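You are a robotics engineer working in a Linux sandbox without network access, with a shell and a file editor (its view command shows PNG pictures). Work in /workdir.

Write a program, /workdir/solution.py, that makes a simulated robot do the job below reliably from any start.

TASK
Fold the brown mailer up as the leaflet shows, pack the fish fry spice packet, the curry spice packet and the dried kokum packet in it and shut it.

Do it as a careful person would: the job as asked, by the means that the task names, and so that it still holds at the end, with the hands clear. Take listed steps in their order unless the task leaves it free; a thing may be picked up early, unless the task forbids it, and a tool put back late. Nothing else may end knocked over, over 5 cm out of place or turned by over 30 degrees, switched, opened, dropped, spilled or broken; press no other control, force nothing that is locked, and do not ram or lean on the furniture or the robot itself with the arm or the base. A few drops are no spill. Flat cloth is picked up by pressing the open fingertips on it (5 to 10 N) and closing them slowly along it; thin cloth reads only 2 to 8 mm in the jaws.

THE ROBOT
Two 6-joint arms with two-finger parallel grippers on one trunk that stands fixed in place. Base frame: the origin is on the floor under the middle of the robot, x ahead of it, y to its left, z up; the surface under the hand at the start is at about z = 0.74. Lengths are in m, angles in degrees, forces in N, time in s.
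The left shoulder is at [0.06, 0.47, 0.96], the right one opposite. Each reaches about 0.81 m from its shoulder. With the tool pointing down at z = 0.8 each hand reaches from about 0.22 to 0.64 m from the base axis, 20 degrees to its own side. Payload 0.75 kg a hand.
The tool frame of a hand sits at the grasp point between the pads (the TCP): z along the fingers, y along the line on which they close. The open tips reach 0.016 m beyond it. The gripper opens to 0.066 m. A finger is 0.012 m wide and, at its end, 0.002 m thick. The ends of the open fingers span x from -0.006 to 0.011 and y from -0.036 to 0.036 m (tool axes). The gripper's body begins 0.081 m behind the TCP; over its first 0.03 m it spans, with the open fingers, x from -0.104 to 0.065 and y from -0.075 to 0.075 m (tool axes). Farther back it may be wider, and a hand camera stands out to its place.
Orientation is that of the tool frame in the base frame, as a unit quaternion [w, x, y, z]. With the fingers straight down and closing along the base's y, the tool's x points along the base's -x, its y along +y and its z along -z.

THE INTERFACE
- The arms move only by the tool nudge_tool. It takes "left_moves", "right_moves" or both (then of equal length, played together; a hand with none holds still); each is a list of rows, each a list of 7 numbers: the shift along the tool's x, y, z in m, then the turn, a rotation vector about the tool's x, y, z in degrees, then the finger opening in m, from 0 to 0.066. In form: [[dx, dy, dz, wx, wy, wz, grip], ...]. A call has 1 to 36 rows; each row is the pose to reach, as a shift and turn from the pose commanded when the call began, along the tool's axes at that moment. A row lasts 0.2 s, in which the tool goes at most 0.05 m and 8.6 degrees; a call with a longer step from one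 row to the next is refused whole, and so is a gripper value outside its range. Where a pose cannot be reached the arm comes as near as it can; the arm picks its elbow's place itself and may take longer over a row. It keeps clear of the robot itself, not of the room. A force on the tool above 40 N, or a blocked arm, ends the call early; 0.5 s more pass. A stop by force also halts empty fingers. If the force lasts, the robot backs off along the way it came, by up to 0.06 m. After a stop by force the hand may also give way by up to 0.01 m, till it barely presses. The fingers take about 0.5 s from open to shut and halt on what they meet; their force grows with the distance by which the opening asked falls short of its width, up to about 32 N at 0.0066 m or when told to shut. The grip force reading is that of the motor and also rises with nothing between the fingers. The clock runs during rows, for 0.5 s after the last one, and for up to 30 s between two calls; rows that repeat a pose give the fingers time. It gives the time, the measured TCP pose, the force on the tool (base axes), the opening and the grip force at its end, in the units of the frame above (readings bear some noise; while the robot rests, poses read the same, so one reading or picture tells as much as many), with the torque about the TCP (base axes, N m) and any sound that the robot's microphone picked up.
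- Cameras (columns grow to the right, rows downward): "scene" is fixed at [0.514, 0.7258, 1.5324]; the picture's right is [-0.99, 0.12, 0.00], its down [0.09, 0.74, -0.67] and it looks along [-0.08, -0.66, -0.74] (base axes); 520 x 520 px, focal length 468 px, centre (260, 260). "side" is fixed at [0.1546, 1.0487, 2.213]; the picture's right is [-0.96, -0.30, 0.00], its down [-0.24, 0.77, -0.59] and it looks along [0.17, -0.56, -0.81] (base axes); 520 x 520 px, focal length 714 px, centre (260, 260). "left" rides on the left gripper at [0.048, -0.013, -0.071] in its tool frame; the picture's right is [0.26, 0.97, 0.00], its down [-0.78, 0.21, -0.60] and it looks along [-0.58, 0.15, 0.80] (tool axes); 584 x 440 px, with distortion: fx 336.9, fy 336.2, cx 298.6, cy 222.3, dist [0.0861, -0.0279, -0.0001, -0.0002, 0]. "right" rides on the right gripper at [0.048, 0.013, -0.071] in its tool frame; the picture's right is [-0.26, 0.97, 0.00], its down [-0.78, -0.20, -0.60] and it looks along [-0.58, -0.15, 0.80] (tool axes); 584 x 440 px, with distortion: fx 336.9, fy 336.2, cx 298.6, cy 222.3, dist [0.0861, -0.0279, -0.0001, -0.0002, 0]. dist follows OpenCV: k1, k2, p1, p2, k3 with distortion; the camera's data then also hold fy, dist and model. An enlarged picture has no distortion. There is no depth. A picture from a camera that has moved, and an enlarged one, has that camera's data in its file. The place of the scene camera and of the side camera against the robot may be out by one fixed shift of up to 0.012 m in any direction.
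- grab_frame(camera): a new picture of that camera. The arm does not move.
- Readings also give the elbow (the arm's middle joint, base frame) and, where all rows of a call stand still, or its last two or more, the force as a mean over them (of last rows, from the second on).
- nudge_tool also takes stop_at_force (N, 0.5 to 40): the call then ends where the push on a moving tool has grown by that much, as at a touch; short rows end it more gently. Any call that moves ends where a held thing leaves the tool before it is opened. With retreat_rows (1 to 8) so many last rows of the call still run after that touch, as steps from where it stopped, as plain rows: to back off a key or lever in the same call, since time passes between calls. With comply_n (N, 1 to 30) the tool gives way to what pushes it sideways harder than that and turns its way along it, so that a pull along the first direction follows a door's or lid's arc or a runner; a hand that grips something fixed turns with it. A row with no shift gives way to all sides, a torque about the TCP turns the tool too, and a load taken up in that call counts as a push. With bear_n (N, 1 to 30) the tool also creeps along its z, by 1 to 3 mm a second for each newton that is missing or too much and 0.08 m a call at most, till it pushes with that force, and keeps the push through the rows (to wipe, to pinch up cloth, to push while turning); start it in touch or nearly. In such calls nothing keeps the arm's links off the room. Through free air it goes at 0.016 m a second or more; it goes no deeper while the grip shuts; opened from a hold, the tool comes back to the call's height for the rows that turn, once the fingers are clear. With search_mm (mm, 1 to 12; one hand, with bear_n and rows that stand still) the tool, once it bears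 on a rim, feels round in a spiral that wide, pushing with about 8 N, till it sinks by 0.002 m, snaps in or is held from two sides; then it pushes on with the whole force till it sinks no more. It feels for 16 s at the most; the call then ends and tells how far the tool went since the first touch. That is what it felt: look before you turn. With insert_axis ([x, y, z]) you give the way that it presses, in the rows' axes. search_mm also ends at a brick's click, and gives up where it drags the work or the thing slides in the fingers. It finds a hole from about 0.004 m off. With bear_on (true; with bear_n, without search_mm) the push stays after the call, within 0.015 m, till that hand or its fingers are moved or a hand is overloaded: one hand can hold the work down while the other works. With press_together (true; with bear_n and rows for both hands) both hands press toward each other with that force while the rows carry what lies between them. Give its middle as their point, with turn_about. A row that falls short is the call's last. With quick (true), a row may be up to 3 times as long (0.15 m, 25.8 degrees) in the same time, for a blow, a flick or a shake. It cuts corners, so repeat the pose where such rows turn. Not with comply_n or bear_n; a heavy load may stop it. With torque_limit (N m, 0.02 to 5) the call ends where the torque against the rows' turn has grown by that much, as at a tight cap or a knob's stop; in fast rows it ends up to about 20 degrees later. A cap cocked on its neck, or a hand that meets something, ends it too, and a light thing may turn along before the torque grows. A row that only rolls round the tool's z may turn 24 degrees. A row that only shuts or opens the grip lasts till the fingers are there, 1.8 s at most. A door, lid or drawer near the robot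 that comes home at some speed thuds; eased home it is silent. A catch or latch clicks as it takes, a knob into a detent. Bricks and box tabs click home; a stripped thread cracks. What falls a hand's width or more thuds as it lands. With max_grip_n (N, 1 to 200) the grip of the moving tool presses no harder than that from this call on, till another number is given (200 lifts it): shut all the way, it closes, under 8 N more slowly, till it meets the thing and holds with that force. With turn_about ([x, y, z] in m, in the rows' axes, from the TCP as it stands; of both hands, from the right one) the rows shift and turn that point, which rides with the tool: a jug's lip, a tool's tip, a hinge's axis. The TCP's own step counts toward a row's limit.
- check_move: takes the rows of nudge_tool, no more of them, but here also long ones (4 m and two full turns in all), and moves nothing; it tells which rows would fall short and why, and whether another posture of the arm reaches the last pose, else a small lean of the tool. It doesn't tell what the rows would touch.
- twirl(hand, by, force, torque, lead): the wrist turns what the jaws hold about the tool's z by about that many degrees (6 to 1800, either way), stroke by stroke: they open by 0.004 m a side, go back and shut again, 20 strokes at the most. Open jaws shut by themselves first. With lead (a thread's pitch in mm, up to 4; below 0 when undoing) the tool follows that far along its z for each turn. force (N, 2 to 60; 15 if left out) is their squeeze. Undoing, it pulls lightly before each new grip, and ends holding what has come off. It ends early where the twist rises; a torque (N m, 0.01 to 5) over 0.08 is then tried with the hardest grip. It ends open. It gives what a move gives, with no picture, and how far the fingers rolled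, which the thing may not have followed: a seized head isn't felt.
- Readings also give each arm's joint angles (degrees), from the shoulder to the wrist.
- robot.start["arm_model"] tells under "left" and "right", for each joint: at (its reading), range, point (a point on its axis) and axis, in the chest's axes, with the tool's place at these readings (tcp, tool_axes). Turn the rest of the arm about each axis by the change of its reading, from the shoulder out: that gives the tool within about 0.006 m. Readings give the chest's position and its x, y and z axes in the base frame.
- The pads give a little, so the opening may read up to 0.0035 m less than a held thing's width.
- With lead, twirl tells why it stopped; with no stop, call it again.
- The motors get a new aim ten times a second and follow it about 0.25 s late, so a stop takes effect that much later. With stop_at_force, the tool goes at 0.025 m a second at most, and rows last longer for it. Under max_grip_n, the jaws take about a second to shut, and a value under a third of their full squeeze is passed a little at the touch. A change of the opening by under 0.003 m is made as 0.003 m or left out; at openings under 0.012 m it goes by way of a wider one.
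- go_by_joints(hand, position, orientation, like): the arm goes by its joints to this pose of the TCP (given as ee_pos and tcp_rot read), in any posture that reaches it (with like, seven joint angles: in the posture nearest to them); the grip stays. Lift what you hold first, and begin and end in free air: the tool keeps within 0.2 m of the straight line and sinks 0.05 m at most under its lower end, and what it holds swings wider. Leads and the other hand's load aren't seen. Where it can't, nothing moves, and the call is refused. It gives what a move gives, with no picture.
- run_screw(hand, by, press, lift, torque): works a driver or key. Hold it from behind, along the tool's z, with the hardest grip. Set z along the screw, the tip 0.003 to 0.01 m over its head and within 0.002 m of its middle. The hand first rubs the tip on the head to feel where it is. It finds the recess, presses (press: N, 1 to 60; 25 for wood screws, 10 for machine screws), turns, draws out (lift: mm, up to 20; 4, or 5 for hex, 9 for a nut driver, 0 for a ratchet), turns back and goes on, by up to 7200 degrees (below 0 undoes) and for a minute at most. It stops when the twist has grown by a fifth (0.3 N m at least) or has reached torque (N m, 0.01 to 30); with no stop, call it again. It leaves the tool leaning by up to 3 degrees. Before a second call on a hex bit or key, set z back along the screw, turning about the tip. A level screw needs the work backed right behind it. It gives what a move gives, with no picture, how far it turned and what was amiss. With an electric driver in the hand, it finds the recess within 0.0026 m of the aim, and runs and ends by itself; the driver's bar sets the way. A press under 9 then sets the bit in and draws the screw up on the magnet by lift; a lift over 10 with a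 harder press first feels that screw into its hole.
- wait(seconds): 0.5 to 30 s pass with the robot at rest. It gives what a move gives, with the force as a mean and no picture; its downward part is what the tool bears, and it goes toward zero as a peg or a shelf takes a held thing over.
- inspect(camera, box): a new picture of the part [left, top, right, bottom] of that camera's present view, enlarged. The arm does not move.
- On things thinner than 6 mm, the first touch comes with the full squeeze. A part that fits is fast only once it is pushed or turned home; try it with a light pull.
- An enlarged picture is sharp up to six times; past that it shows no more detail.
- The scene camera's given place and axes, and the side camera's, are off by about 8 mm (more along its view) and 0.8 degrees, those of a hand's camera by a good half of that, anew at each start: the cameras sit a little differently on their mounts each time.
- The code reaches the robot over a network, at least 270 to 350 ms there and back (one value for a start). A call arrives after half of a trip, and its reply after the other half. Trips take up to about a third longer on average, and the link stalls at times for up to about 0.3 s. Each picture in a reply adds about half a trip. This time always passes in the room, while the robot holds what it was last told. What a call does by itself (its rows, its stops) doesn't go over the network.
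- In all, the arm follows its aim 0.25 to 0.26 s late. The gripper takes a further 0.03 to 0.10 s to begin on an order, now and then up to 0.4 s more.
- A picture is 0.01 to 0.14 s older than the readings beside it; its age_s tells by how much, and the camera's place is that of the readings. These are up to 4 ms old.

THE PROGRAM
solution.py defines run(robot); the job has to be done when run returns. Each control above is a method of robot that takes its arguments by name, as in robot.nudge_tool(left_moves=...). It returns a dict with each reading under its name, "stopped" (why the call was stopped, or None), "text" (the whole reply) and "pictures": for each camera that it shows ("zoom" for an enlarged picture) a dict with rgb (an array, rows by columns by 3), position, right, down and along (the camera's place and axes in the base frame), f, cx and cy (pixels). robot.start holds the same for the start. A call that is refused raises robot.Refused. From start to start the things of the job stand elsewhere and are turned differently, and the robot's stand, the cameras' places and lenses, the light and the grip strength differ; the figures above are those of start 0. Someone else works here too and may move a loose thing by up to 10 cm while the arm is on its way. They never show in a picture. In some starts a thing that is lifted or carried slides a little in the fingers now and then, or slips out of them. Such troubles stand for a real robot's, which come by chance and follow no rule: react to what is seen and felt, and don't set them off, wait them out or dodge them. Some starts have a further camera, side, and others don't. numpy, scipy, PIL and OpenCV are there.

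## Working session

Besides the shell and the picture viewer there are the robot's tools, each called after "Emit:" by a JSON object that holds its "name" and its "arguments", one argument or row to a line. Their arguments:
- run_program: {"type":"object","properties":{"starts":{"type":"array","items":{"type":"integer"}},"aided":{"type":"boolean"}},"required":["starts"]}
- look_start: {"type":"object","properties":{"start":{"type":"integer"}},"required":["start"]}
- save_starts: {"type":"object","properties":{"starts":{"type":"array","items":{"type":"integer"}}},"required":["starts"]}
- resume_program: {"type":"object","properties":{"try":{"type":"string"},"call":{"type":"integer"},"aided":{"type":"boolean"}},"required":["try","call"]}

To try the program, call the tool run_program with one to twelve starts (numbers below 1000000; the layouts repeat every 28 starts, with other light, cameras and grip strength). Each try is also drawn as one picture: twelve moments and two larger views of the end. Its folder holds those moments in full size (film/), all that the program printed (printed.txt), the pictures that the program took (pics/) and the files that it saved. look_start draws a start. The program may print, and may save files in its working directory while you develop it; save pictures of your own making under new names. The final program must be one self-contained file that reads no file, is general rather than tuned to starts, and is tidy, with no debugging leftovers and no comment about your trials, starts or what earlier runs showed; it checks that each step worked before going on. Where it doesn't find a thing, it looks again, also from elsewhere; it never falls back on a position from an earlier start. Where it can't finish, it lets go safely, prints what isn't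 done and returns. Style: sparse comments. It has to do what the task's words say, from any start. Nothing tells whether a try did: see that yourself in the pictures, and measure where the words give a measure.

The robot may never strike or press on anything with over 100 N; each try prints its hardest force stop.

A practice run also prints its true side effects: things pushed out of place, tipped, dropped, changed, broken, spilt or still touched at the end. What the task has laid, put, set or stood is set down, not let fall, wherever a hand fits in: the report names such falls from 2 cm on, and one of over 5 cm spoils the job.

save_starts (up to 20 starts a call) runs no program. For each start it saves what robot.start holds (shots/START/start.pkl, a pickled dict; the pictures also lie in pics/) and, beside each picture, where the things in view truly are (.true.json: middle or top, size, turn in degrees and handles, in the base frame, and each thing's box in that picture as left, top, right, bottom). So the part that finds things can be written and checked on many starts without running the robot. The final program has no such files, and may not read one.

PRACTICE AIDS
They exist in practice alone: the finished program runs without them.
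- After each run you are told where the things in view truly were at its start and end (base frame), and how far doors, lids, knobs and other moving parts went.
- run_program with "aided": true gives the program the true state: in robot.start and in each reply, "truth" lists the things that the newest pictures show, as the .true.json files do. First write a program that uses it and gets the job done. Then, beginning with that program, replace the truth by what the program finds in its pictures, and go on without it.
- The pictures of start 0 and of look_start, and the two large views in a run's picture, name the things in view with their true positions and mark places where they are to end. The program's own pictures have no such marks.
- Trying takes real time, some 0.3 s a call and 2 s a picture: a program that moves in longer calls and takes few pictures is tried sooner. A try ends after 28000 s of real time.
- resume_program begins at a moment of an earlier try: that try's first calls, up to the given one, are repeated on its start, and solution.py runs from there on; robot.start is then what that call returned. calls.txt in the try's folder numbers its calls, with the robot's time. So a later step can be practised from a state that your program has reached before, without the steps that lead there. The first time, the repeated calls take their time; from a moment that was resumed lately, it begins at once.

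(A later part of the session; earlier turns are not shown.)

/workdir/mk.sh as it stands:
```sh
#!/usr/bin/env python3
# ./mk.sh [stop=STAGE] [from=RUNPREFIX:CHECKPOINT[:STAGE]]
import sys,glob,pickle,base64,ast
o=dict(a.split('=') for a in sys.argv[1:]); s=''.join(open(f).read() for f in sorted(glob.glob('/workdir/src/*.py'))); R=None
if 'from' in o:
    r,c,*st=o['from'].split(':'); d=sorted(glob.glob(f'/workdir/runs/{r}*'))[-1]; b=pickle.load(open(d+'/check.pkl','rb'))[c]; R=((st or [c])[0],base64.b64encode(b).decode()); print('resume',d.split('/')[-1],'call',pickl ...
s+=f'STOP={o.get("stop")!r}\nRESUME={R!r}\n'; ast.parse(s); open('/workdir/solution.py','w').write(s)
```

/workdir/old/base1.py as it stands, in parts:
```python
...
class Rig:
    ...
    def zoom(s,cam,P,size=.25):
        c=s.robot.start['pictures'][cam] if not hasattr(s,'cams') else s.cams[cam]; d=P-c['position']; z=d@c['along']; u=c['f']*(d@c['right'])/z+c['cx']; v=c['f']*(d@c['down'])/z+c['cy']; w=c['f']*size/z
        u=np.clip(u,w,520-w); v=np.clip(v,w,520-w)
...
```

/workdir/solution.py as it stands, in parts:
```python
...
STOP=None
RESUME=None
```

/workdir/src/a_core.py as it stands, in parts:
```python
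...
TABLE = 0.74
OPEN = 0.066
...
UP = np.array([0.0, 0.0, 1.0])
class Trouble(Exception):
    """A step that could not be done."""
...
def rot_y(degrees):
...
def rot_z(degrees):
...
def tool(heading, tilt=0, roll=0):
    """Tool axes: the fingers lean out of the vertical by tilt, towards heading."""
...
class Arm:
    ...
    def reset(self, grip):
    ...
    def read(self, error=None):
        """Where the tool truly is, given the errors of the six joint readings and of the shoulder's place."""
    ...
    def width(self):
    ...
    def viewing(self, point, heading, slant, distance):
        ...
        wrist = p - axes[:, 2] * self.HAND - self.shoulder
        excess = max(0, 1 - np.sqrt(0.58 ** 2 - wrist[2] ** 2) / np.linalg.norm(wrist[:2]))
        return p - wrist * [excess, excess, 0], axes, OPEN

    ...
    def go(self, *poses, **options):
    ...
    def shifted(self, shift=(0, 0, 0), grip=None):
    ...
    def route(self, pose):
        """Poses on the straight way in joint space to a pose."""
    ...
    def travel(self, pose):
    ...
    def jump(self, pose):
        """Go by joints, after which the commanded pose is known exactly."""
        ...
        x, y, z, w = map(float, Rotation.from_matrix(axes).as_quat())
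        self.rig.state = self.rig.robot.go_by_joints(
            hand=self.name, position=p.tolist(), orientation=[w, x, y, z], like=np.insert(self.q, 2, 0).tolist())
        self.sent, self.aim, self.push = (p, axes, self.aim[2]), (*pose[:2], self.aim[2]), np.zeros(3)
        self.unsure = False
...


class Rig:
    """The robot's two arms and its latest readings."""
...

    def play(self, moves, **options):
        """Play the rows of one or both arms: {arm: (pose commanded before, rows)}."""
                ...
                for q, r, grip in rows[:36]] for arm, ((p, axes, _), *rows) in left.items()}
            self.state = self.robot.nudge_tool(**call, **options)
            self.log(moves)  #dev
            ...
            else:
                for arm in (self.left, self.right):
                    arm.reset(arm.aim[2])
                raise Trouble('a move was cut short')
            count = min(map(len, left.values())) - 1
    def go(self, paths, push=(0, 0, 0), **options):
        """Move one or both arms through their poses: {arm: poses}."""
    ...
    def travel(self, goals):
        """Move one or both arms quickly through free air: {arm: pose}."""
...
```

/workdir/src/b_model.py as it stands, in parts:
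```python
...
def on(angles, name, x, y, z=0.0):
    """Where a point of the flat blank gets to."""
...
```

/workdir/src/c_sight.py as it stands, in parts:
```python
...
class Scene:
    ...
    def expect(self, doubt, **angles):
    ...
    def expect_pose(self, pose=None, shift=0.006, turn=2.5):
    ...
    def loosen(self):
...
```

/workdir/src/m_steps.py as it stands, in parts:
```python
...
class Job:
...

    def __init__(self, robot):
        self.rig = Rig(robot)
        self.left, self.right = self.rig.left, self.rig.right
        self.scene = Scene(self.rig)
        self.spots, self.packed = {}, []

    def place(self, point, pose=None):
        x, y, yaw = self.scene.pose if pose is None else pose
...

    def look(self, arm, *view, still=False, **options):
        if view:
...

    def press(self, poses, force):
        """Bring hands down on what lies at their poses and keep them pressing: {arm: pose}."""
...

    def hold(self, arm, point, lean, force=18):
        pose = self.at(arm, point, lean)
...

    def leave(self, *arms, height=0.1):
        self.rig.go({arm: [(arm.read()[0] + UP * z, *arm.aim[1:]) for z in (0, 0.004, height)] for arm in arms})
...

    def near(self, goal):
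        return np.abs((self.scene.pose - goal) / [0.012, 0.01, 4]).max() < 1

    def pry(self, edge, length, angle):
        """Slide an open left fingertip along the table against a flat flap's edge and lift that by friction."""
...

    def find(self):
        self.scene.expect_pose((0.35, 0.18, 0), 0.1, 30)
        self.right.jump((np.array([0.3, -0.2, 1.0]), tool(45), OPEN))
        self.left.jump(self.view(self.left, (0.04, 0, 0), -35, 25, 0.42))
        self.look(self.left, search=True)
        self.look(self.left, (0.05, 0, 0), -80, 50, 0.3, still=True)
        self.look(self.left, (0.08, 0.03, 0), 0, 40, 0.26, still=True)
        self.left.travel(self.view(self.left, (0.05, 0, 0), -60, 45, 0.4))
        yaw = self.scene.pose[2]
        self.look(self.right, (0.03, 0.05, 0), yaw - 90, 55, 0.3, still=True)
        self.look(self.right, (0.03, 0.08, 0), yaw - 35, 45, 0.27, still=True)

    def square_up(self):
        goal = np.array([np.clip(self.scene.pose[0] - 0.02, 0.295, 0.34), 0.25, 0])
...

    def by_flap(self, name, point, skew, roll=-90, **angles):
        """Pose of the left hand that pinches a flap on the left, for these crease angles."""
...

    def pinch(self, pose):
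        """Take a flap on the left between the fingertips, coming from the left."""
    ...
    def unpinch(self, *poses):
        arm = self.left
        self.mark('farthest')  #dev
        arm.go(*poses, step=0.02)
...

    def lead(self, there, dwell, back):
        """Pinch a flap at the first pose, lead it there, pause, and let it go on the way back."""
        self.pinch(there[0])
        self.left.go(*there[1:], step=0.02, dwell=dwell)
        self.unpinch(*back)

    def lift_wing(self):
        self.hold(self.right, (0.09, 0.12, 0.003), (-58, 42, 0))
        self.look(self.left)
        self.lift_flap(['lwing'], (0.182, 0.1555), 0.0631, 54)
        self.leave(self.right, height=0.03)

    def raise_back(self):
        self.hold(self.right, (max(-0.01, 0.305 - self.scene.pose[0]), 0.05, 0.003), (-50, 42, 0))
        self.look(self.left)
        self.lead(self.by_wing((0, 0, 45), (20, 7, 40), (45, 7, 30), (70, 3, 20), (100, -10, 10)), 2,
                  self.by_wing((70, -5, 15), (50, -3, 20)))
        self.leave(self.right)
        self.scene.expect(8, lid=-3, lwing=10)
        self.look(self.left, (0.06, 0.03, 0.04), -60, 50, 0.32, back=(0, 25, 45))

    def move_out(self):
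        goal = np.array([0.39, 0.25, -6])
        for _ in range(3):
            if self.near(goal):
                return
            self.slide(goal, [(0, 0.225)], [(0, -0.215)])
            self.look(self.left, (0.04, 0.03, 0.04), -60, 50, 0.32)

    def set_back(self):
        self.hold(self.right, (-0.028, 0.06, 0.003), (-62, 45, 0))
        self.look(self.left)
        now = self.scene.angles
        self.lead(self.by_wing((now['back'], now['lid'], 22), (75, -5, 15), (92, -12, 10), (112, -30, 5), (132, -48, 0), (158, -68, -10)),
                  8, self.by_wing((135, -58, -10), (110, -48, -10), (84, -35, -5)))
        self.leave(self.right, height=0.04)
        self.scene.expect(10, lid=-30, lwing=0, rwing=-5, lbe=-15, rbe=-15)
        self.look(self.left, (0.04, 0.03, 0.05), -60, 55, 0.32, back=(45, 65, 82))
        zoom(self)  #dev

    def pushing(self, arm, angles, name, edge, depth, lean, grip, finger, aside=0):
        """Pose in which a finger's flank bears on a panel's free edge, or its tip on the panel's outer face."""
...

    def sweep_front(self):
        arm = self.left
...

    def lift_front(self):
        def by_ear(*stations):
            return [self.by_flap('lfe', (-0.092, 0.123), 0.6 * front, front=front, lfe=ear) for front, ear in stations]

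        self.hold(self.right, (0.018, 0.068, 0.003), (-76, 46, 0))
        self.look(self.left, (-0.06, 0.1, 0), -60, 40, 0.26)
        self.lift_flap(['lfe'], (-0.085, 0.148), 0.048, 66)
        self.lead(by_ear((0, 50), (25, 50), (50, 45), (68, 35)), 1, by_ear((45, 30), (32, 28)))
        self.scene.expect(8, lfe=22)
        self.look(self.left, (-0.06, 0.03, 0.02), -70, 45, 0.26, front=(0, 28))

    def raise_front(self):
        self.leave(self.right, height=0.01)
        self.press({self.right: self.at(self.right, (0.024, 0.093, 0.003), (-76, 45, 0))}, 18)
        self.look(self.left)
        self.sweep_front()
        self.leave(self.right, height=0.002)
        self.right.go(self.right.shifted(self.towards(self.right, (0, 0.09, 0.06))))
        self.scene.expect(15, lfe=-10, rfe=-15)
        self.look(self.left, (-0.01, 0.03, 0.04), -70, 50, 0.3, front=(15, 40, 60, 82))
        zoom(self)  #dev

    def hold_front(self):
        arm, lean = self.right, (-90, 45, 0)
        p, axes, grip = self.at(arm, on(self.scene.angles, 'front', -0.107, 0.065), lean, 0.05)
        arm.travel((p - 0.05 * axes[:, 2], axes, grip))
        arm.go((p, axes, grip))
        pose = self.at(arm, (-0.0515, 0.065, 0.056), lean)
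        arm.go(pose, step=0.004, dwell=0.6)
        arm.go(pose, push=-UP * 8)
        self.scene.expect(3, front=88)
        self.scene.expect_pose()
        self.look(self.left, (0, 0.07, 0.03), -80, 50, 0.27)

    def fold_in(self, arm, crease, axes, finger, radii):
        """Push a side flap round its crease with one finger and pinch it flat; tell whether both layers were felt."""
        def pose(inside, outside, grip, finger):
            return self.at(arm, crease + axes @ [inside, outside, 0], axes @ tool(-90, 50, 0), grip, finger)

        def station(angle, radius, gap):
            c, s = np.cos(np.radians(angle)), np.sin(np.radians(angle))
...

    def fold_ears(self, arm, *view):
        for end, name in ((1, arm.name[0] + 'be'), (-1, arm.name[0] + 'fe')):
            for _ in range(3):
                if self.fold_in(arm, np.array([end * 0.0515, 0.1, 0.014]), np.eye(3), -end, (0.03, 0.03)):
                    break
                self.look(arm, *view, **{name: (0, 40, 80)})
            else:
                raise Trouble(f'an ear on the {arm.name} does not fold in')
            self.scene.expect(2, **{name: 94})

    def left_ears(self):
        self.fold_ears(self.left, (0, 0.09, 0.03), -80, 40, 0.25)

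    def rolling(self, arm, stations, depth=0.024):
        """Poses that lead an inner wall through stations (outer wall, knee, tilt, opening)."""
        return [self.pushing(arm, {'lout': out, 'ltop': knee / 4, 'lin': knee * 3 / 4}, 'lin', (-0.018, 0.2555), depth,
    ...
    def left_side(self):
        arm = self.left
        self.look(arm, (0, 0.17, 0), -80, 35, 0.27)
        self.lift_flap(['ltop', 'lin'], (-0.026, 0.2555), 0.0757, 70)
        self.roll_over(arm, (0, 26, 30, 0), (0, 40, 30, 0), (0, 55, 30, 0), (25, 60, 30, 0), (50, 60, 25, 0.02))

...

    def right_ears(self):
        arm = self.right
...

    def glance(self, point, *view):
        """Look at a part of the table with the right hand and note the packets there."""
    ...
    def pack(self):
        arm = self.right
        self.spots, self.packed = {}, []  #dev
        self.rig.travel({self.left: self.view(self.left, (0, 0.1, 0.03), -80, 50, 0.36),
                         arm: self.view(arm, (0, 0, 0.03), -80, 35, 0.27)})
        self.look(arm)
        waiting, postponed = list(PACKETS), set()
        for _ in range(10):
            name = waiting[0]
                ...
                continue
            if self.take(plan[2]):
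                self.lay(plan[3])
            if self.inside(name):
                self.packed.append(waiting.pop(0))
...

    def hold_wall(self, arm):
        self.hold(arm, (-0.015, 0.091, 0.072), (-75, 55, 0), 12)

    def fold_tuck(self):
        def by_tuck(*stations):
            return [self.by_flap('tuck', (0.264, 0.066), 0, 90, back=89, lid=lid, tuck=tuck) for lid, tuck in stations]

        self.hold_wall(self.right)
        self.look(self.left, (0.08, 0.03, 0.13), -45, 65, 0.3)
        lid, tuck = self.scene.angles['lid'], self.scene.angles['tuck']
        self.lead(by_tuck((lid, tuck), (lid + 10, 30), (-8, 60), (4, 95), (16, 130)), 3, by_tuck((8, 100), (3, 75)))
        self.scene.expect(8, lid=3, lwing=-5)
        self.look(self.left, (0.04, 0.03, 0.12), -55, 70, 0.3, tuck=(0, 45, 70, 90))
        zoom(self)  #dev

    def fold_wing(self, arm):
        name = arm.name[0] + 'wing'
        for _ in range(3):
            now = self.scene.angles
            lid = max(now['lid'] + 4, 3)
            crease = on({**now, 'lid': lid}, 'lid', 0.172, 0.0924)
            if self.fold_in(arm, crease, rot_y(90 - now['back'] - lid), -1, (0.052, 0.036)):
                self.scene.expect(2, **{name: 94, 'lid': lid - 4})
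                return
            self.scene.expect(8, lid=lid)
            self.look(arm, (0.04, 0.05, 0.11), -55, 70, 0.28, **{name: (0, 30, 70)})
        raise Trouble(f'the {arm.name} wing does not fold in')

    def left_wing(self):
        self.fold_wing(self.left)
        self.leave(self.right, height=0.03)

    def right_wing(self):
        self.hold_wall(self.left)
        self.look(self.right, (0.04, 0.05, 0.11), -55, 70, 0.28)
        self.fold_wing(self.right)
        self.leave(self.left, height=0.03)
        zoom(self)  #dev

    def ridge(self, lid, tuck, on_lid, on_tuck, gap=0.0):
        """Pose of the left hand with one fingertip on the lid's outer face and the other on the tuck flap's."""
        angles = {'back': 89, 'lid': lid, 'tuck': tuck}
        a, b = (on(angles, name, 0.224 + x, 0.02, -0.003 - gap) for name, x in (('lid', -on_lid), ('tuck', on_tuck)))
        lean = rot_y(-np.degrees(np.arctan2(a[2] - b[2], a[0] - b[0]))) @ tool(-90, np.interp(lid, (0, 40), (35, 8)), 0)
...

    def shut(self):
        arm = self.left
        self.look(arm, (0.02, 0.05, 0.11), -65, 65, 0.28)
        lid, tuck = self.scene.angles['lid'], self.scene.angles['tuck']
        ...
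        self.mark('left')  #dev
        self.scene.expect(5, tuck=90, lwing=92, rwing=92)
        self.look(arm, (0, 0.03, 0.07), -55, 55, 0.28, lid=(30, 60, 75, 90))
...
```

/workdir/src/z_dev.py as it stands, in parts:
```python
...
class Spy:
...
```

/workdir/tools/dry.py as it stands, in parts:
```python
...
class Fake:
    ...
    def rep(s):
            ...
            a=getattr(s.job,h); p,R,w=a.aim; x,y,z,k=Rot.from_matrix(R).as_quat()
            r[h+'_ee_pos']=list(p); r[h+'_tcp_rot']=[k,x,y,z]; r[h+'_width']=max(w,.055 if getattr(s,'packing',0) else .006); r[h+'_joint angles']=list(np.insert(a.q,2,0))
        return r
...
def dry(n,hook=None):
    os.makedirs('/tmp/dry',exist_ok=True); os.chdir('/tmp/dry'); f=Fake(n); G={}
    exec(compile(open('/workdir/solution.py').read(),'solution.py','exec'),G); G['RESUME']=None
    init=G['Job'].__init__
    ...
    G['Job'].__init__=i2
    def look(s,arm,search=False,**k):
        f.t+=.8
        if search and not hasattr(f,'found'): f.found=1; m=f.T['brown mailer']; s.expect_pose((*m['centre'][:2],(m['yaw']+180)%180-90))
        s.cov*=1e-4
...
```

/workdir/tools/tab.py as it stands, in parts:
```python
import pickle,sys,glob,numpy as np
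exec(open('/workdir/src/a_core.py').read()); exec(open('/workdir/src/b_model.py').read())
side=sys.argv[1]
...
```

```bash
cd /workdir; python3 - <<'E'
s=open('src/m_steps.py').read()
def cut(a,b):
    i=s.index(a); j=s.index(b,i); return s[i:j]
def rep(a,b,n=1):
    global s
    assert s.count(a)>=1,a
    s=s.replace(a,b)
def block(a,b,new):
    global s
    old=cut(a,b); s=s.replace(old,new)

rep("        self.spots, self.packed = {}, []\n\n    def place","        self.spots, self.packed, self.folded = {}, [], set()\n        self.doubts, self.source = {}, None\n\n    def place")
rep('''    def __init__(self, robot):
        self.rig = Rig(robot)''','''    HOME = np.array([0.33, 0.11, 2])

    def __init__(self, robot):
        self.rig = Rig(robot)''')
block("    def look(self, arm, *view","    def press(",'''    def look(self, arm, *view, still=False, **guesses):
        """Look at the mailer from a view or from where the hand is, and failing that from farther away."""
        if view:
            arm.travel(self.view(arm, *view))
        if not still:
            self.scene.loosen()
        if self.scene.look(arm, **guesses):
            return
        for heading in (-60, -30, -85):
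            arm.travel(self.view(arm, (0.03, 0.03, 0.04), heading, 40, 0.42))
            self.scene.loosen()
            if self.scene.look(arm, **{**guesses, 'shift': 0.2, 'turn': 60}):
                return
        raise Trouble('the mailer is not to be seen')

''')
block("    def hold(self, arm","    def leave(",'''    def hold(self, arm, point, lean, *view, force=18):
        """Press on a point of the mailer with one hand, and see with the other that it is there."""
        for _ in range(3):
            p, axes, grip = self.at(arm, point, lean)
            far = np.linalg.norm(p - arm.aim[0]) > 0.045
            if arm.push.any():
                self.leave(arm, height=0.05 if far else 0.01)
            if far:
                arm.travel((p + UP * 0.09, axes, grip))
            self.press({arm: (p, axes, grip)}, force)
            self.look(self.right if arm is self.left else self.left, *view)
            note('hold off', ((arm.read()[0] - self.at(arm, point, lean)[0]) @ rot_z(self.scene.pose[2]) * 1e3).round())  #dev
            if np.linalg.norm((self.at(arm, point, lean)[0] - arm.read()[0])[:2]) < 0.013:
                return
        raise Trouble('the mailer cannot be held down')

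    def park(self, arm):
        return np.array([0.3, 0.3 * arm.side + 0.08, 0.98]), tool(-45 * arm.side), OPEN

''')
block("    def near(self, goal)","    def pry(",'''    def near(self, goal, slack=1):
        return np.abs((self.scene.pose - goal) / [0.012, 0.01, 4]).max() < slack

    def bring(self, goal, left_pins=((0, 0.225),), right_pins=((0, -0.215),), slack=1):
        """Slide the mailer, with its side flaps still flat, until it is near goal."""
        for _ in range(4):
            if self.near(goal, slack):
                return
            self.slide(goal, left_pins, right_pins)
            self.look(self.left, (0.05, 0.04, 0.03), -55, 45, 0.32)
            slack = 1.2
        if not self.near(goal, 2):
            raise Trouble('the mailer does not slide into place')

''')
block("    def find(self):","    def by_flap(",'''    def find(self):
        self.scene.expect_pose((0.35, 0.18, 0), 0.1, 30)
        self.right.jump(self.park(self.right))
        self.left.jump(self.view(self.left, (0.04, 0, 0), -35, 25, 0.42))
        self.look(self.left, shift=0.2, turn=60)
        self.look(self.left, (0.05, 0, 0), -80, 50, 0.3, still=True)
        self.look(self.left, (0.08, 0.03, 0), 0, 40, 0.26, still=True)
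        self.left.travel(self.view(self.left, (0.05, 0, 0), -60, 45, 0.4))
        yaw = self.scene.pose[2]
        self.look(self.right, (0.03, 0.05, 0), yaw - 90, 55, 0.3, still=True)
        self.look(self.right, (0.03, 0.08, 0), yaw - 35, 45, 0.27, still=True)

''')
block("    def pinch(self, pose)","    def pushing(",'''    def lead(self, there, dwell, back):
        """Pinch a flap on the left at the first pose, lead it there, pause, and let it go on the way back."""
        arm, (p, axes, _) = self.left, there[0]
        away = self.towards(arm, (0, 0.045, 0))
        arm.travel((p + away + UP * 0.04, axes, 0.036))
        arm.go((p + away, axes, 0.036), (p, axes, 0.036), step=0.015)
        arm.go((p, axes, 0.0), dwell=0.4)
        self.mark('pinched %.1f' % (arm.width() * 1e3))  #dev
        if 0.001 < arm.width() < 0.006:
            arm.go(*there[1:], step=0.02, dwell=dwell)
            self.mark('farthest w %.1f' % (arm.width() * 1e3))  #dev
            arm.go(*back, step=0.02)
        arm.go(arm.shifted(grip=0.036))
        arm.go(arm.shifted(self.towards(arm, (0, 0.07, 0.03))))

    def raise_back(self):
        """Lift the back wall by the lid's left wing, far enough for the lid to clear what stands behind it."""
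        self.bring(np.array([np.clip(self.scene.pose[0] - 0.02, 0.295, 0.34), 0.25, 0]),
                   [(0.175, 0.12), (0.09, 0.12), (0, 0.14)], [(0, -0.215), (0, -0.14), (0.088, -0.12), (0, -0.07)])
        self.left.travel(self.view(self.left, (0.08, 0.05, 0), -50, 35, 0.32))
        if self.scene.angles['lwing'] < 18:
            self.hold(self.right, (0.09, 0.12, 0.003), (-58, 42, 0))
            self.lift_flap(['lwing'], (0.182, 0.1555), 0.0631, 54)
        self.hold(self.right, (max(-0.01, 0.305 - self.scene.pose[0]), 0.05, 0.003), (-50, 42, 0))
        self.lead(self.by_wing((self.scene.angles['back'], 0, 45), (22, 7, 40), (45, 7, 30), (70, 3, 20), (100, -10, 10)), 2,
                  self.by_wing((70, -5, 15), (50, -3, 20)))
        self.leave(self.right)
        self.scene.expect(8, lid=-3, lwing=10)
        self.look(self.left, (0.06, 0.03, 0.04), -60, 50, 0.32, back=(0, 25, 45))

    def set_back(self):
        """Bend the back wall well past upright, so that it stays up."""
        self.bring(np.array([0.39, 0.25, -6]))
        self.hold(self.right, (-0.028, 0.06, 0.003), (-62, 45, 0))
        back, lid = self.scene.angles['back'], self.scene.angles['lid']
        stations = [(75, -5, 15), (92, -12, 10), (112, -30, 5), (132, -48, 0), (158, -68, -10)]
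        self.lead(self.by_wing((back, lid, 22 if back < 55 else 5), *(s for s in stations if s[0] > back + 25)),
                  8, self.by_wing((135, -58, -10), (110, -48, -10), (84, -35, -5)))
        self.leave(self.right, height=0.04)
        self.scene.expect(10, lwing=0, rwing=-5, lbe=-15, rbe=-15)
        self.look(self.left, (0.04, 0.03, 0.05), -60, 55, 0.32, back=(42, 65, 80), lid=(-3, -22, -30))

    def back_wall(self):
        self.doubts = dict(back=(0, 25, 45, 77), lid=(0, 0, -3, -30))
        for attempt in range(7):
            if self.folded or self.scene.angles['back'] > (72 if attempt < 4 else 66):
                return
            if self.scene.angles['back'] < 22:
                self.raise_back()
            else:
                self.set_back()
        raise Trouble('the back wall does not stay up')

''')
block("    def sweep_front(self)","    def fold_in(",'''    def lift_front(self):
        """Lift the front wall by its left ear, far enough for a finger to get under it."""
        def by_ear(*stations):
            return [self.by_flap('lfe', (-0.092, 0.123), 0.6 * front, front=front, lfe=ear) for front, ear in stations]

        self.hold(self.right, (0.018, 0.068, 0.003), (-76, 46, 0), (-0.06, 0.1, 0), -60, 40, 0.26)
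        if self.scene.angles['lfe'] < 20:
            self.lift_flap(['lfe'], (-0.085, 0.148), 0.048, 66)
        self.lead(by_ear((self.scene.angles['front'], 50), (25, 50), (50, 45), (68, 35)), 1, by_ear((45, 30), (32, 28)))
        self.scene.expect(8, lfe=25)
        self.look(self.left, (-0.06, 0.03, 0.02), -70, 45, 0.26, front=(0, 22))

    def sweep_front(self):
        """Push the front wall well past upright, so that it stays up."""
        arm = self.left
        self.hold(self.right, (0.024, 0.089, 0.003), (-76, 45, 0))
        angles = np.r_[self.scene.angles['front']:140:12, 146]
        path = [self.pushing(arm, {'front': a}, 'front', (-0.125, -0.026), min(0.014, 0.0735 * np.radians(a) - 0.005),
                             (0, np.interp(a, (50, 135), (6, 28))), np.interp(a, (70, 120), (OPEN, 0.03)), 1) for a in angles]
        path = [(p, axes @ rot_z(180), grip) for p, axes, grip in path]
        clear = self.towards(arm, (-0.008, 0, 0))
        arm.travel((path[0][0] + clear + UP * 0.06, *path[0][1:]))
        arm.go((path[0][0] + clear, *path[0][1:]), step=0.02)
        arm.go(*path, step=0.015, dwell=6)
        self.mark('front held')  #dev
        back = path[max(0, np.searchsorted(angles, 66) - 1):][::-1]
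        arm.go(*back, (back[-1][0] + clear + UP * 0.07, *back[-1][1:]), step=0.02)
        self.scene.expect(15, lfe=5, rfe=-5)
        self.look(arm, (-0.01, 0.03, 0.04), -70, 50, 0.3, front=(15, 40, 60, 80))

    def front_wall(self):
        self.doubts = dict(front=(0, 20, 50, 78))
        for attempt in range(7):
            if self.folded or self.scene.angles['front'] > (70 if attempt < 3 else 60):
                break
            self.bring(np.array([0.385, 0.247, -4]), slack=3)
            if self.scene.angles['front'] < 11:
                self.lift_front()
            else:
                self.sweep_front()
        else:
            raise Trouble('the front wall does not stay up')
        if self.right.push.any():
            self.leave(self.right, height=0.002)
            self.right.go(self.right.shifted(self.towards(self.right, (0, 0.09, 0.06))))
        zoom(self)  #dev

    def hold_front(self):
        """Keep the front wall upright and the mailer down with the right hand."""
        arm, lean = self.right, (-90, 45, 0)
        self.look(self.left, (0, 0.07, 0.03), -80, 50, 0.27)
        p, axes, grip = self.at(arm, on(self.scene.angles, 'front', -0.107, 0.065), lean, 0.05)
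        arm.travel((p - 0.05 * axes[:, 2], axes, grip))
        arm.go((p, axes, grip))
        pose = self.at(arm, (-0.0515, 0.065, 0.056), lean)
        arm.go(pose, step=0.004, dwell=0.6)
        self.mark('front pinched %.1f' % (arm.width() * 1e3))  #dev
        if not 0.001 < arm.width() < 0.006:
            raise Trouble('the front wall is not in the grip')
        arm.go(pose, push=-UP * 10)
        self.scene.expect(3, front=88)
        self.scene.expect_pose()
        self.look(self.left)

''')
block("    def fold_ears(self","    def left_ears(",'''    def fold_ears(self, arm, *view):
        for end, name in ((1, arm.name[0] + 'be'), (-1, arm.name[0] + 'fe')):
            self.doubts = {name: (-10, 40, 90)}
            for _ in range(3):
                if name in self.folded:
                    break
                if self.fold_in(arm, np.array([end * 0.0515, 0.1, 0.014]), np.eye(3), -end, (0.03, 0.03)):
                    self.folded.add(name)
                    self.scene.expect(2, **{name: 94})
                else:
                    self.look(arm, *view, **self.doubts)
            if name not in self.folded:
                raise Trouble(f'an ear on the {arm.name} does not fold in')

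''')
rep('''        self.look(arm, (0, 0.17, 0), -80, 35, 0.27)
        self.lift_flap(['ltop', 'lin'], (-0.026, 0.2555), 0.0757, 70)
''','''        self.doubts = dict(lout=(0, 0, 25, 50), ltop=(0, 3, 10, 25), lin=(0, 25, 35, 70))
        self.look(arm, (0, 0.17, 0), -80, 35, 0.27)
        if self.scene.angles['ltop'] + self.scene.angles['lin'] < 15:
            self.lift_flap(['ltop', 'lin'], (-0.026, 0.2555), 0.0757, 70)
''')
block("    def right_ears(self)","    def glance(",'''    def put_home(self):
        """Bring the mailer, by its left wall, to where both hands reach it well."""
        if not self.near(self.HOME, 2):
            self.right.travel(self.park(self.right))
            if not self.left.push.any():
                self.take_wall()
            self.carry(self.HOME)
            self.left.go(self.left.shifted(grip=0.036))
            self.leave(self.left, height=0.07)
            self.look(self.left, (0, -0.04, 0.04), -80, 40, 0.3)

    def raise_right(self):
        """Tip the mailer so that a finger gets under its right flap, and bend that up."""
        arm = self.right

        def under(y, z):
            return self.at(arm, (-0.018, y, z), tool(-90, 42, -90))

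        self.look(arm, (0, 0.13, 0.02), -80, 55, 0.27)
        self.carry(self.scene.pose, 12)
        arm.travel(under(0.28, 0.08))
        arm.go(under(0.265, 0.024), under(0.232, 0.022), under(0.228, 0.046), step=0.012)
        self.mark('under')  #dev
        self.carry(self.scene.pose)
        path = self.rolling(arm, [(30, 14, 42, 0), (45, 25, 42, 0), (60, 45, 42, 0)], 0.03)
        arm.go(*path, step=0.012, dwell=0.6)
        self.mark('raised')  #dev
        arm.go(*path[1::-1], under(0.27, 0.08), step=0.02)
        self.scene.expect(8, rtop=2, rin=15)
        self.look(arm, (0, 0.14, 0.04), -40, 50, 0.28, rout=(0, 30))

    def right_ears(self):
        if self.scene.angles['rout'] < 10:
            self.take_wall()
            self.carry(np.array([0.36, 0.25, -4]))
            self.look(self.right, (0, 0.09, 0.03), -70, 55, 0.25)
            self.fold_ears(self.right, (0, 0.09, 0.03), -70, 55, 0.25)

    def right_flap(self):
        self.doubts = dict(rout=(0, 30, 50), rtop=(0, 3, 25), rin=(0, 15, 70))
        for _ in range(3):
            if self.scene.angles['rout'] < 10:
                self.raise_right()
        if self.scene.angles['rout'] < 10:
            raise Trouble('the right flap stays flat on the table')

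    def hold_wall(self, arm, *view):
        self.hold(arm, (-0.012, 0.093, 0.072), (-75, 55, 0), *view, force=12)

    def right_side(self):
        self.put_home()
        self.hold_wall(self.left, (0, 0.1, 0.04), -40, 45, 0.28)
        now = self.scene.angles
        self.roll_over(self.right, (now['rout'], now['rtop'] + now['rin'], 30, 0), (45, 45, 28, 0), (55, 58, 22, 0.02))

    def right_latch(self):
        self.latch(self.right)
        self.leave(self.left, self.right, height=0.07)
        zoom(self)  #dev

''')
rep("        self.spots, self.packed = {}, []  #dev\n","        self.doubts, self.spots = {}, {}\n")
rep("        waiting, postponed = list(PACKETS), set()\n","        self.put_home()\n        waiting, postponed = [name for name in PACKETS if name not in self.packed], set()\n")
rep('''            if self.take(plan[2]):
                self.lay(plan[3])
''','''            self.source = plan[2]
            if self.take(plan[2]):
                self.lay(plan[3])
            self.source = None
''')
block("    def hold_wall(self, arm):\n","    def ridge(",'''    def fold_tuck(self):
        """Bend the tuck flap in, and leave the lid upright."""
        def by_tuck(*stations):
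            return [self.by_flap('tuck', (0.264, 0.066), 0, 90, back=89, lid=lid, tuck=tuck) for lid, tuck in stations]

        self.doubts = dict(lid=(-30, 3, 25, 50, 90), tuck=(0, 70, 70, 65, 88))
        self.put_home()
        for _ in range(4):
            lid, tuck = self.scene.angles['lid'], self.scene.angles['tuck']
            if tuck > 55 and -8 < lid < 15:
                return
            if not self.right.push.any():
                self.hold_wall(self.right, (0.08, 0.03, 0.13), -45, 65, 0.3)
                lid, tuck = self.scene.angles['lid'], self.scene.angles['tuck']
            if self.folded & {'lwing', 'rwing'}:
                self.lead(by_tuck((lid, tuck), (lid / 2, 75), (-2, 80)), 2, by_tuck((3, 70)))
            else:
                self.lead(by_tuck((lid, tuck), (lid + 10, max(tuck, 30)), (-8, max(tuck, 60)), (4, 95), (16, 130)), 3,
                          by_tuck((8, 100), (3, 75)))
            self.scene.expect(8, **{name: -5 for name in ('lwing', 'rwing') if name not in self.folded})
            self.look(self.left, (0.04, 0.03, 0.12), -55, 70, 0.3, lid=(lid, 3, 3, 3), tuck=(tuck, 45, 90, 72))
        raise Trouble('the tuck flap does not stay bent')

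    def fold_wing(self, arm, other):
        name, view = arm.name[0] + 'wing', ((0.04, 0.05, 0.11), -55, 70, 0.28)
        self.doubts = {name: (0, 30, 70)}
        if name not in self.folded and not other.push.any():
            self.hold_wall(other, *view)
        for _ in range(3):
            if name in self.folded:
                break
            now = self.scene.angles
            lid = max(now['lid'] + 4, 3)
            crease = on({**now, 'lid': lid}, 'lid', 0.172, 0.0924)
            if self.fold_in(arm, crease, rot_y(90 - now['back'] - lid), -1, (0.052, 0.036)):
                self.folded.add(name)
                self.scene.expect(2, **{name: 94, 'lid': lid - 4})
            else:
                self.scene.expect(8, lid=lid)
                self.look(arm, *view, **self.doubts)
        if name not in self.folded:
            raise Trouble(f'the {arm.name} wing does not fold in')
        if other.push.any():
            self.leave(other, height=0.03)

    def left_wing(self):
        self.fold_wing(self.left, self.right)

    def right_wing(self):
        self.fold_wing(self.right, self.left)
        self.right.travel(self.park(self.right))
        zoom(self)  #dev

''')
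block("    def shut(self):","        arm = self.left\n        self.look(arm, (0.02","    def shut(self):\n        self.doubts = dict(lid=(3, 25, 50, 90), tuck=(70, 70, 65, 88))\n")
i=s.index("        self.scene.expect(5, tuck=90, lwing=92")
s=s[:i]+'''        self.scene.expect(5, lwing=92, rwing=92)
        self.look(arm, (0, 0.03, 0.07), -55, 55, 0.28, lid=(30, 50, 75, 90), tuck=(70, 60, 95, 90))
        zoom(self)  #dev
        if self.scene.angles['lid'] < 85:
            raise Trouble('the lid does not stay shut')

    def withdraw(self):
        """Put back a packet that is still held, let go of the mailer and take both hands away."""
        if self.source and self.holding():
            p, axes, _ = self.source
            self.leave(self.right, height=max(0.005, TABLE + 0.15 - self.right.read()[0][2]))
            self.right.go(*self.right.route((p + UP * 0.06, axes, 0.0)), (p, axes, 0.0), step=0.02)
            self.right.grip(OPEN)
        self.source = None
        for arm in (self.left, self.right):
            p, axes = arm.read()
            grip = min(OPEN, arm.width() + 0.02 * (arm.width() > 0.001))
            arm.go((p, axes, grip), dwell=0.4)
            if p[2] < TABLE + 0.2:
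                back = p - 0.04 * axes[:, 2] + UP * 0.01
                arm.go((p + UP * 0.003, axes, grip), (back, axes, grip), (back + UP * 0.06, axes, grip), step=0.02)
        for arm in (self.left, self.right):
            arm.travel(self.park(arm))

    def take_stock(self):
        self.withdraw()
        self.look(self.left, (0.04, 0.03, 0.05), -60, 50, 0.34, **self.doubts)

    TASKS = {
        'find the mailer': (find,),
        'fold up the front, back and left walls': (back_wall, front_wall, hold_front, left_ears, left_side, left_latch),
        'fold up the right wall': (right_ears, right_flap, right_side, right_latch),
        'pack the packets': (pack,),
        'shut the lid': (fold_tuck, left_wing, right_wing, shut),
    }
'''
open('src/m_steps.py','w').write(s)

s=open('src/a_core.py').read()
rep('''        excess = max(0, 1 - np.sqrt(0.58 ** 2 - wrist[2] ** 2) / np.linalg.norm(wrist[:2]))
''','''        out = np.linalg.norm(wrist[:2])
        excess = 1 - np.clip(out, 0.165, np.sqrt(0.58 ** 2 - wrist[2] ** 2)) / out
''')
rep('''        self.rig.state = self.rig.robot.go_by_joints(
            hand=self.name, position=p.tolist(), orientation=[w, x, y, z], like=np.insert(self.q, 2, 0).tolist())
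''','''        self.rig.call('go_by_joints', hand=self.name, position=p.tolist(), orientation=[w, x, y, z],
                      like=np.insert(self.q, 2, 0).tolist())
''')
rep('''    def play(self, moves''','''    def call(self, control, **arguments):
        try:
            self.state = getattr(self.robot, control)(**arguments)
        except self.robot.Refused as refusal:
            self.restart()
            raise Trouble(f'a move was refused: {refusal}') from None

    def restart(self):
        for arm in (self.left, self.right):
            arm.reset(arm.aim[2])

    def play(self, moves''')
rep("self.state = self.robot.nudge_tool(**call, **options)","self.call('nudge_tool', **call, **options)")
rep('''                for arm in (self.left, self.right):
                    arm.reset(arm.aim[2])
                raise Trouble('a move was cut short')''','''                self.restart()
                raise Trouble('a move was cut short')''')
open('src/a_core.py','w').write(s)

s=open('src/z_dev.py').read()
i=s.index('WANT=')
s=s[:i]+'''WANT=dict(back_wall=dict(back=62),front_wall=dict(front=55),left_ears=dict(lfe=75,lbe=75),left_side=dict(lout=75),left_latch=dict(ltop=70,back=85),
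          right_ears=dict(rfe=75,rbe=75),right_flap=dict(rout=8),right_side=dict(rout=75),right_latch=dict(rtop=70),fold_tuck=dict(tuck=50),left_wing=dict(lwing=85),right_wing=dict(rwing=85),shut=dict(lid=85,tuck=80))
def run(robot):
    try:
        spy=Spy(robot); skip=None; troubles=0
        if RESUME:
            c=pickle.loads(base64.b64decode(RESUME[1])); spy.start=spy.last=c['state']; j=Job(spy); skip=RESUME[0]; CALLS.extend([None]*c['n'])
            for o,k in((j,'job'),(j.scene,'scene'),(j.left,'left'),(j.right,'right')): vars(o).update(c[k])
            j.scene.mounted={getattr(j,h) for h in c['mounted']}
        else: j=Job(spy); j.pics={k:{a:b for a,b in p.items() if a!='rgb'} for k,p in robot.start['pictures'].items()}
        for task,steps in Job.TASKS.items():
            again=''
            while True:
                try:
                    if again and task!='find the mailer': checkpoint(j,'trouble'+again); j.take_stock()
                    for f in steps:
                        if skip and f.__name__!=skip: continue
                        skip=None
                        checkpoint(j,f.__name__+again)
                        if f.__name__==STOP: return
                        f(j)
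                        bad=[(n,T[n]['now']) for n,lo in WANT.get(f.__name__,{}).items() if n in SEEN and T[n]['now']<lo]
                        if bad: zoom(j); checkpoint(j,'bad'); raise Exception(f'truth after {f.__name__}: {bad}')
                    break
                except Trouble as e:
                    note('TROUBLE',str(e)[:200],[(f.name,f.lineno) for f in traceback.extract_tb(e.__traceback__)][1:]); print('TROUBLE',e); zoom(j)
                    troubles+=1; again=str(troubles)
                    if troubles>TRIES: raise
        j.rig.travel({a:j.park(a) for a in(j.left,j.right)}); checkpoint(j,'end')
    except Exception as e:
        note('FAILED',repr(e)[:200],[(f.name,f.lineno) for f in traceback.extract_tb(e.__traceback__)][1:]); print('FAILED',repr(e)[:100])
    finally: pickle.dump(SHOTS,open('shots.pkl','wb')); pickle.dump(CALLS,open('log.pkl','wb')); pickle.dump(BEFORE,open('before.pkl','wb'))
'''
open('src/z_dev.py','w').write(s)
s=open('mk.sh').read()
s=s.replace('''s+=f'STOP={o.get("stop")!r}\\n''','''s+=f'TRIES={o.get("tries",2)}\\nSTOP={o.get("stop")!r}\\n''')
open('mk.sh','w').write(s)
s=open('tools/dry.py').read()
s=s.replace("def look(s,arm,search=False,**k):","def look(s,arm,shift=0,turn=0,**k):").replace("if search and not hasattr","if not hasattr").replace("G['RESUME']=None","G['RESUME']=None; G['TRIES']=0").replace("max(w,.055 if getattr(s,'packing',0) else .006)","max(w,.055 if getattr(s,'packing',0) else .0055)")
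open('tools/dry.py','w').write(s)
E
./mk.sh; time python3 tools/dry.py all
```

```text
0 245 calls 538 s  17x LEAN right 5.5 -31.0 [0.4  0.18 0.75] {('front_wall', 1065, 'l', 'hands'): -5}
real	1m25.584s
user	1m24.237s
sys	0m1.019s
```

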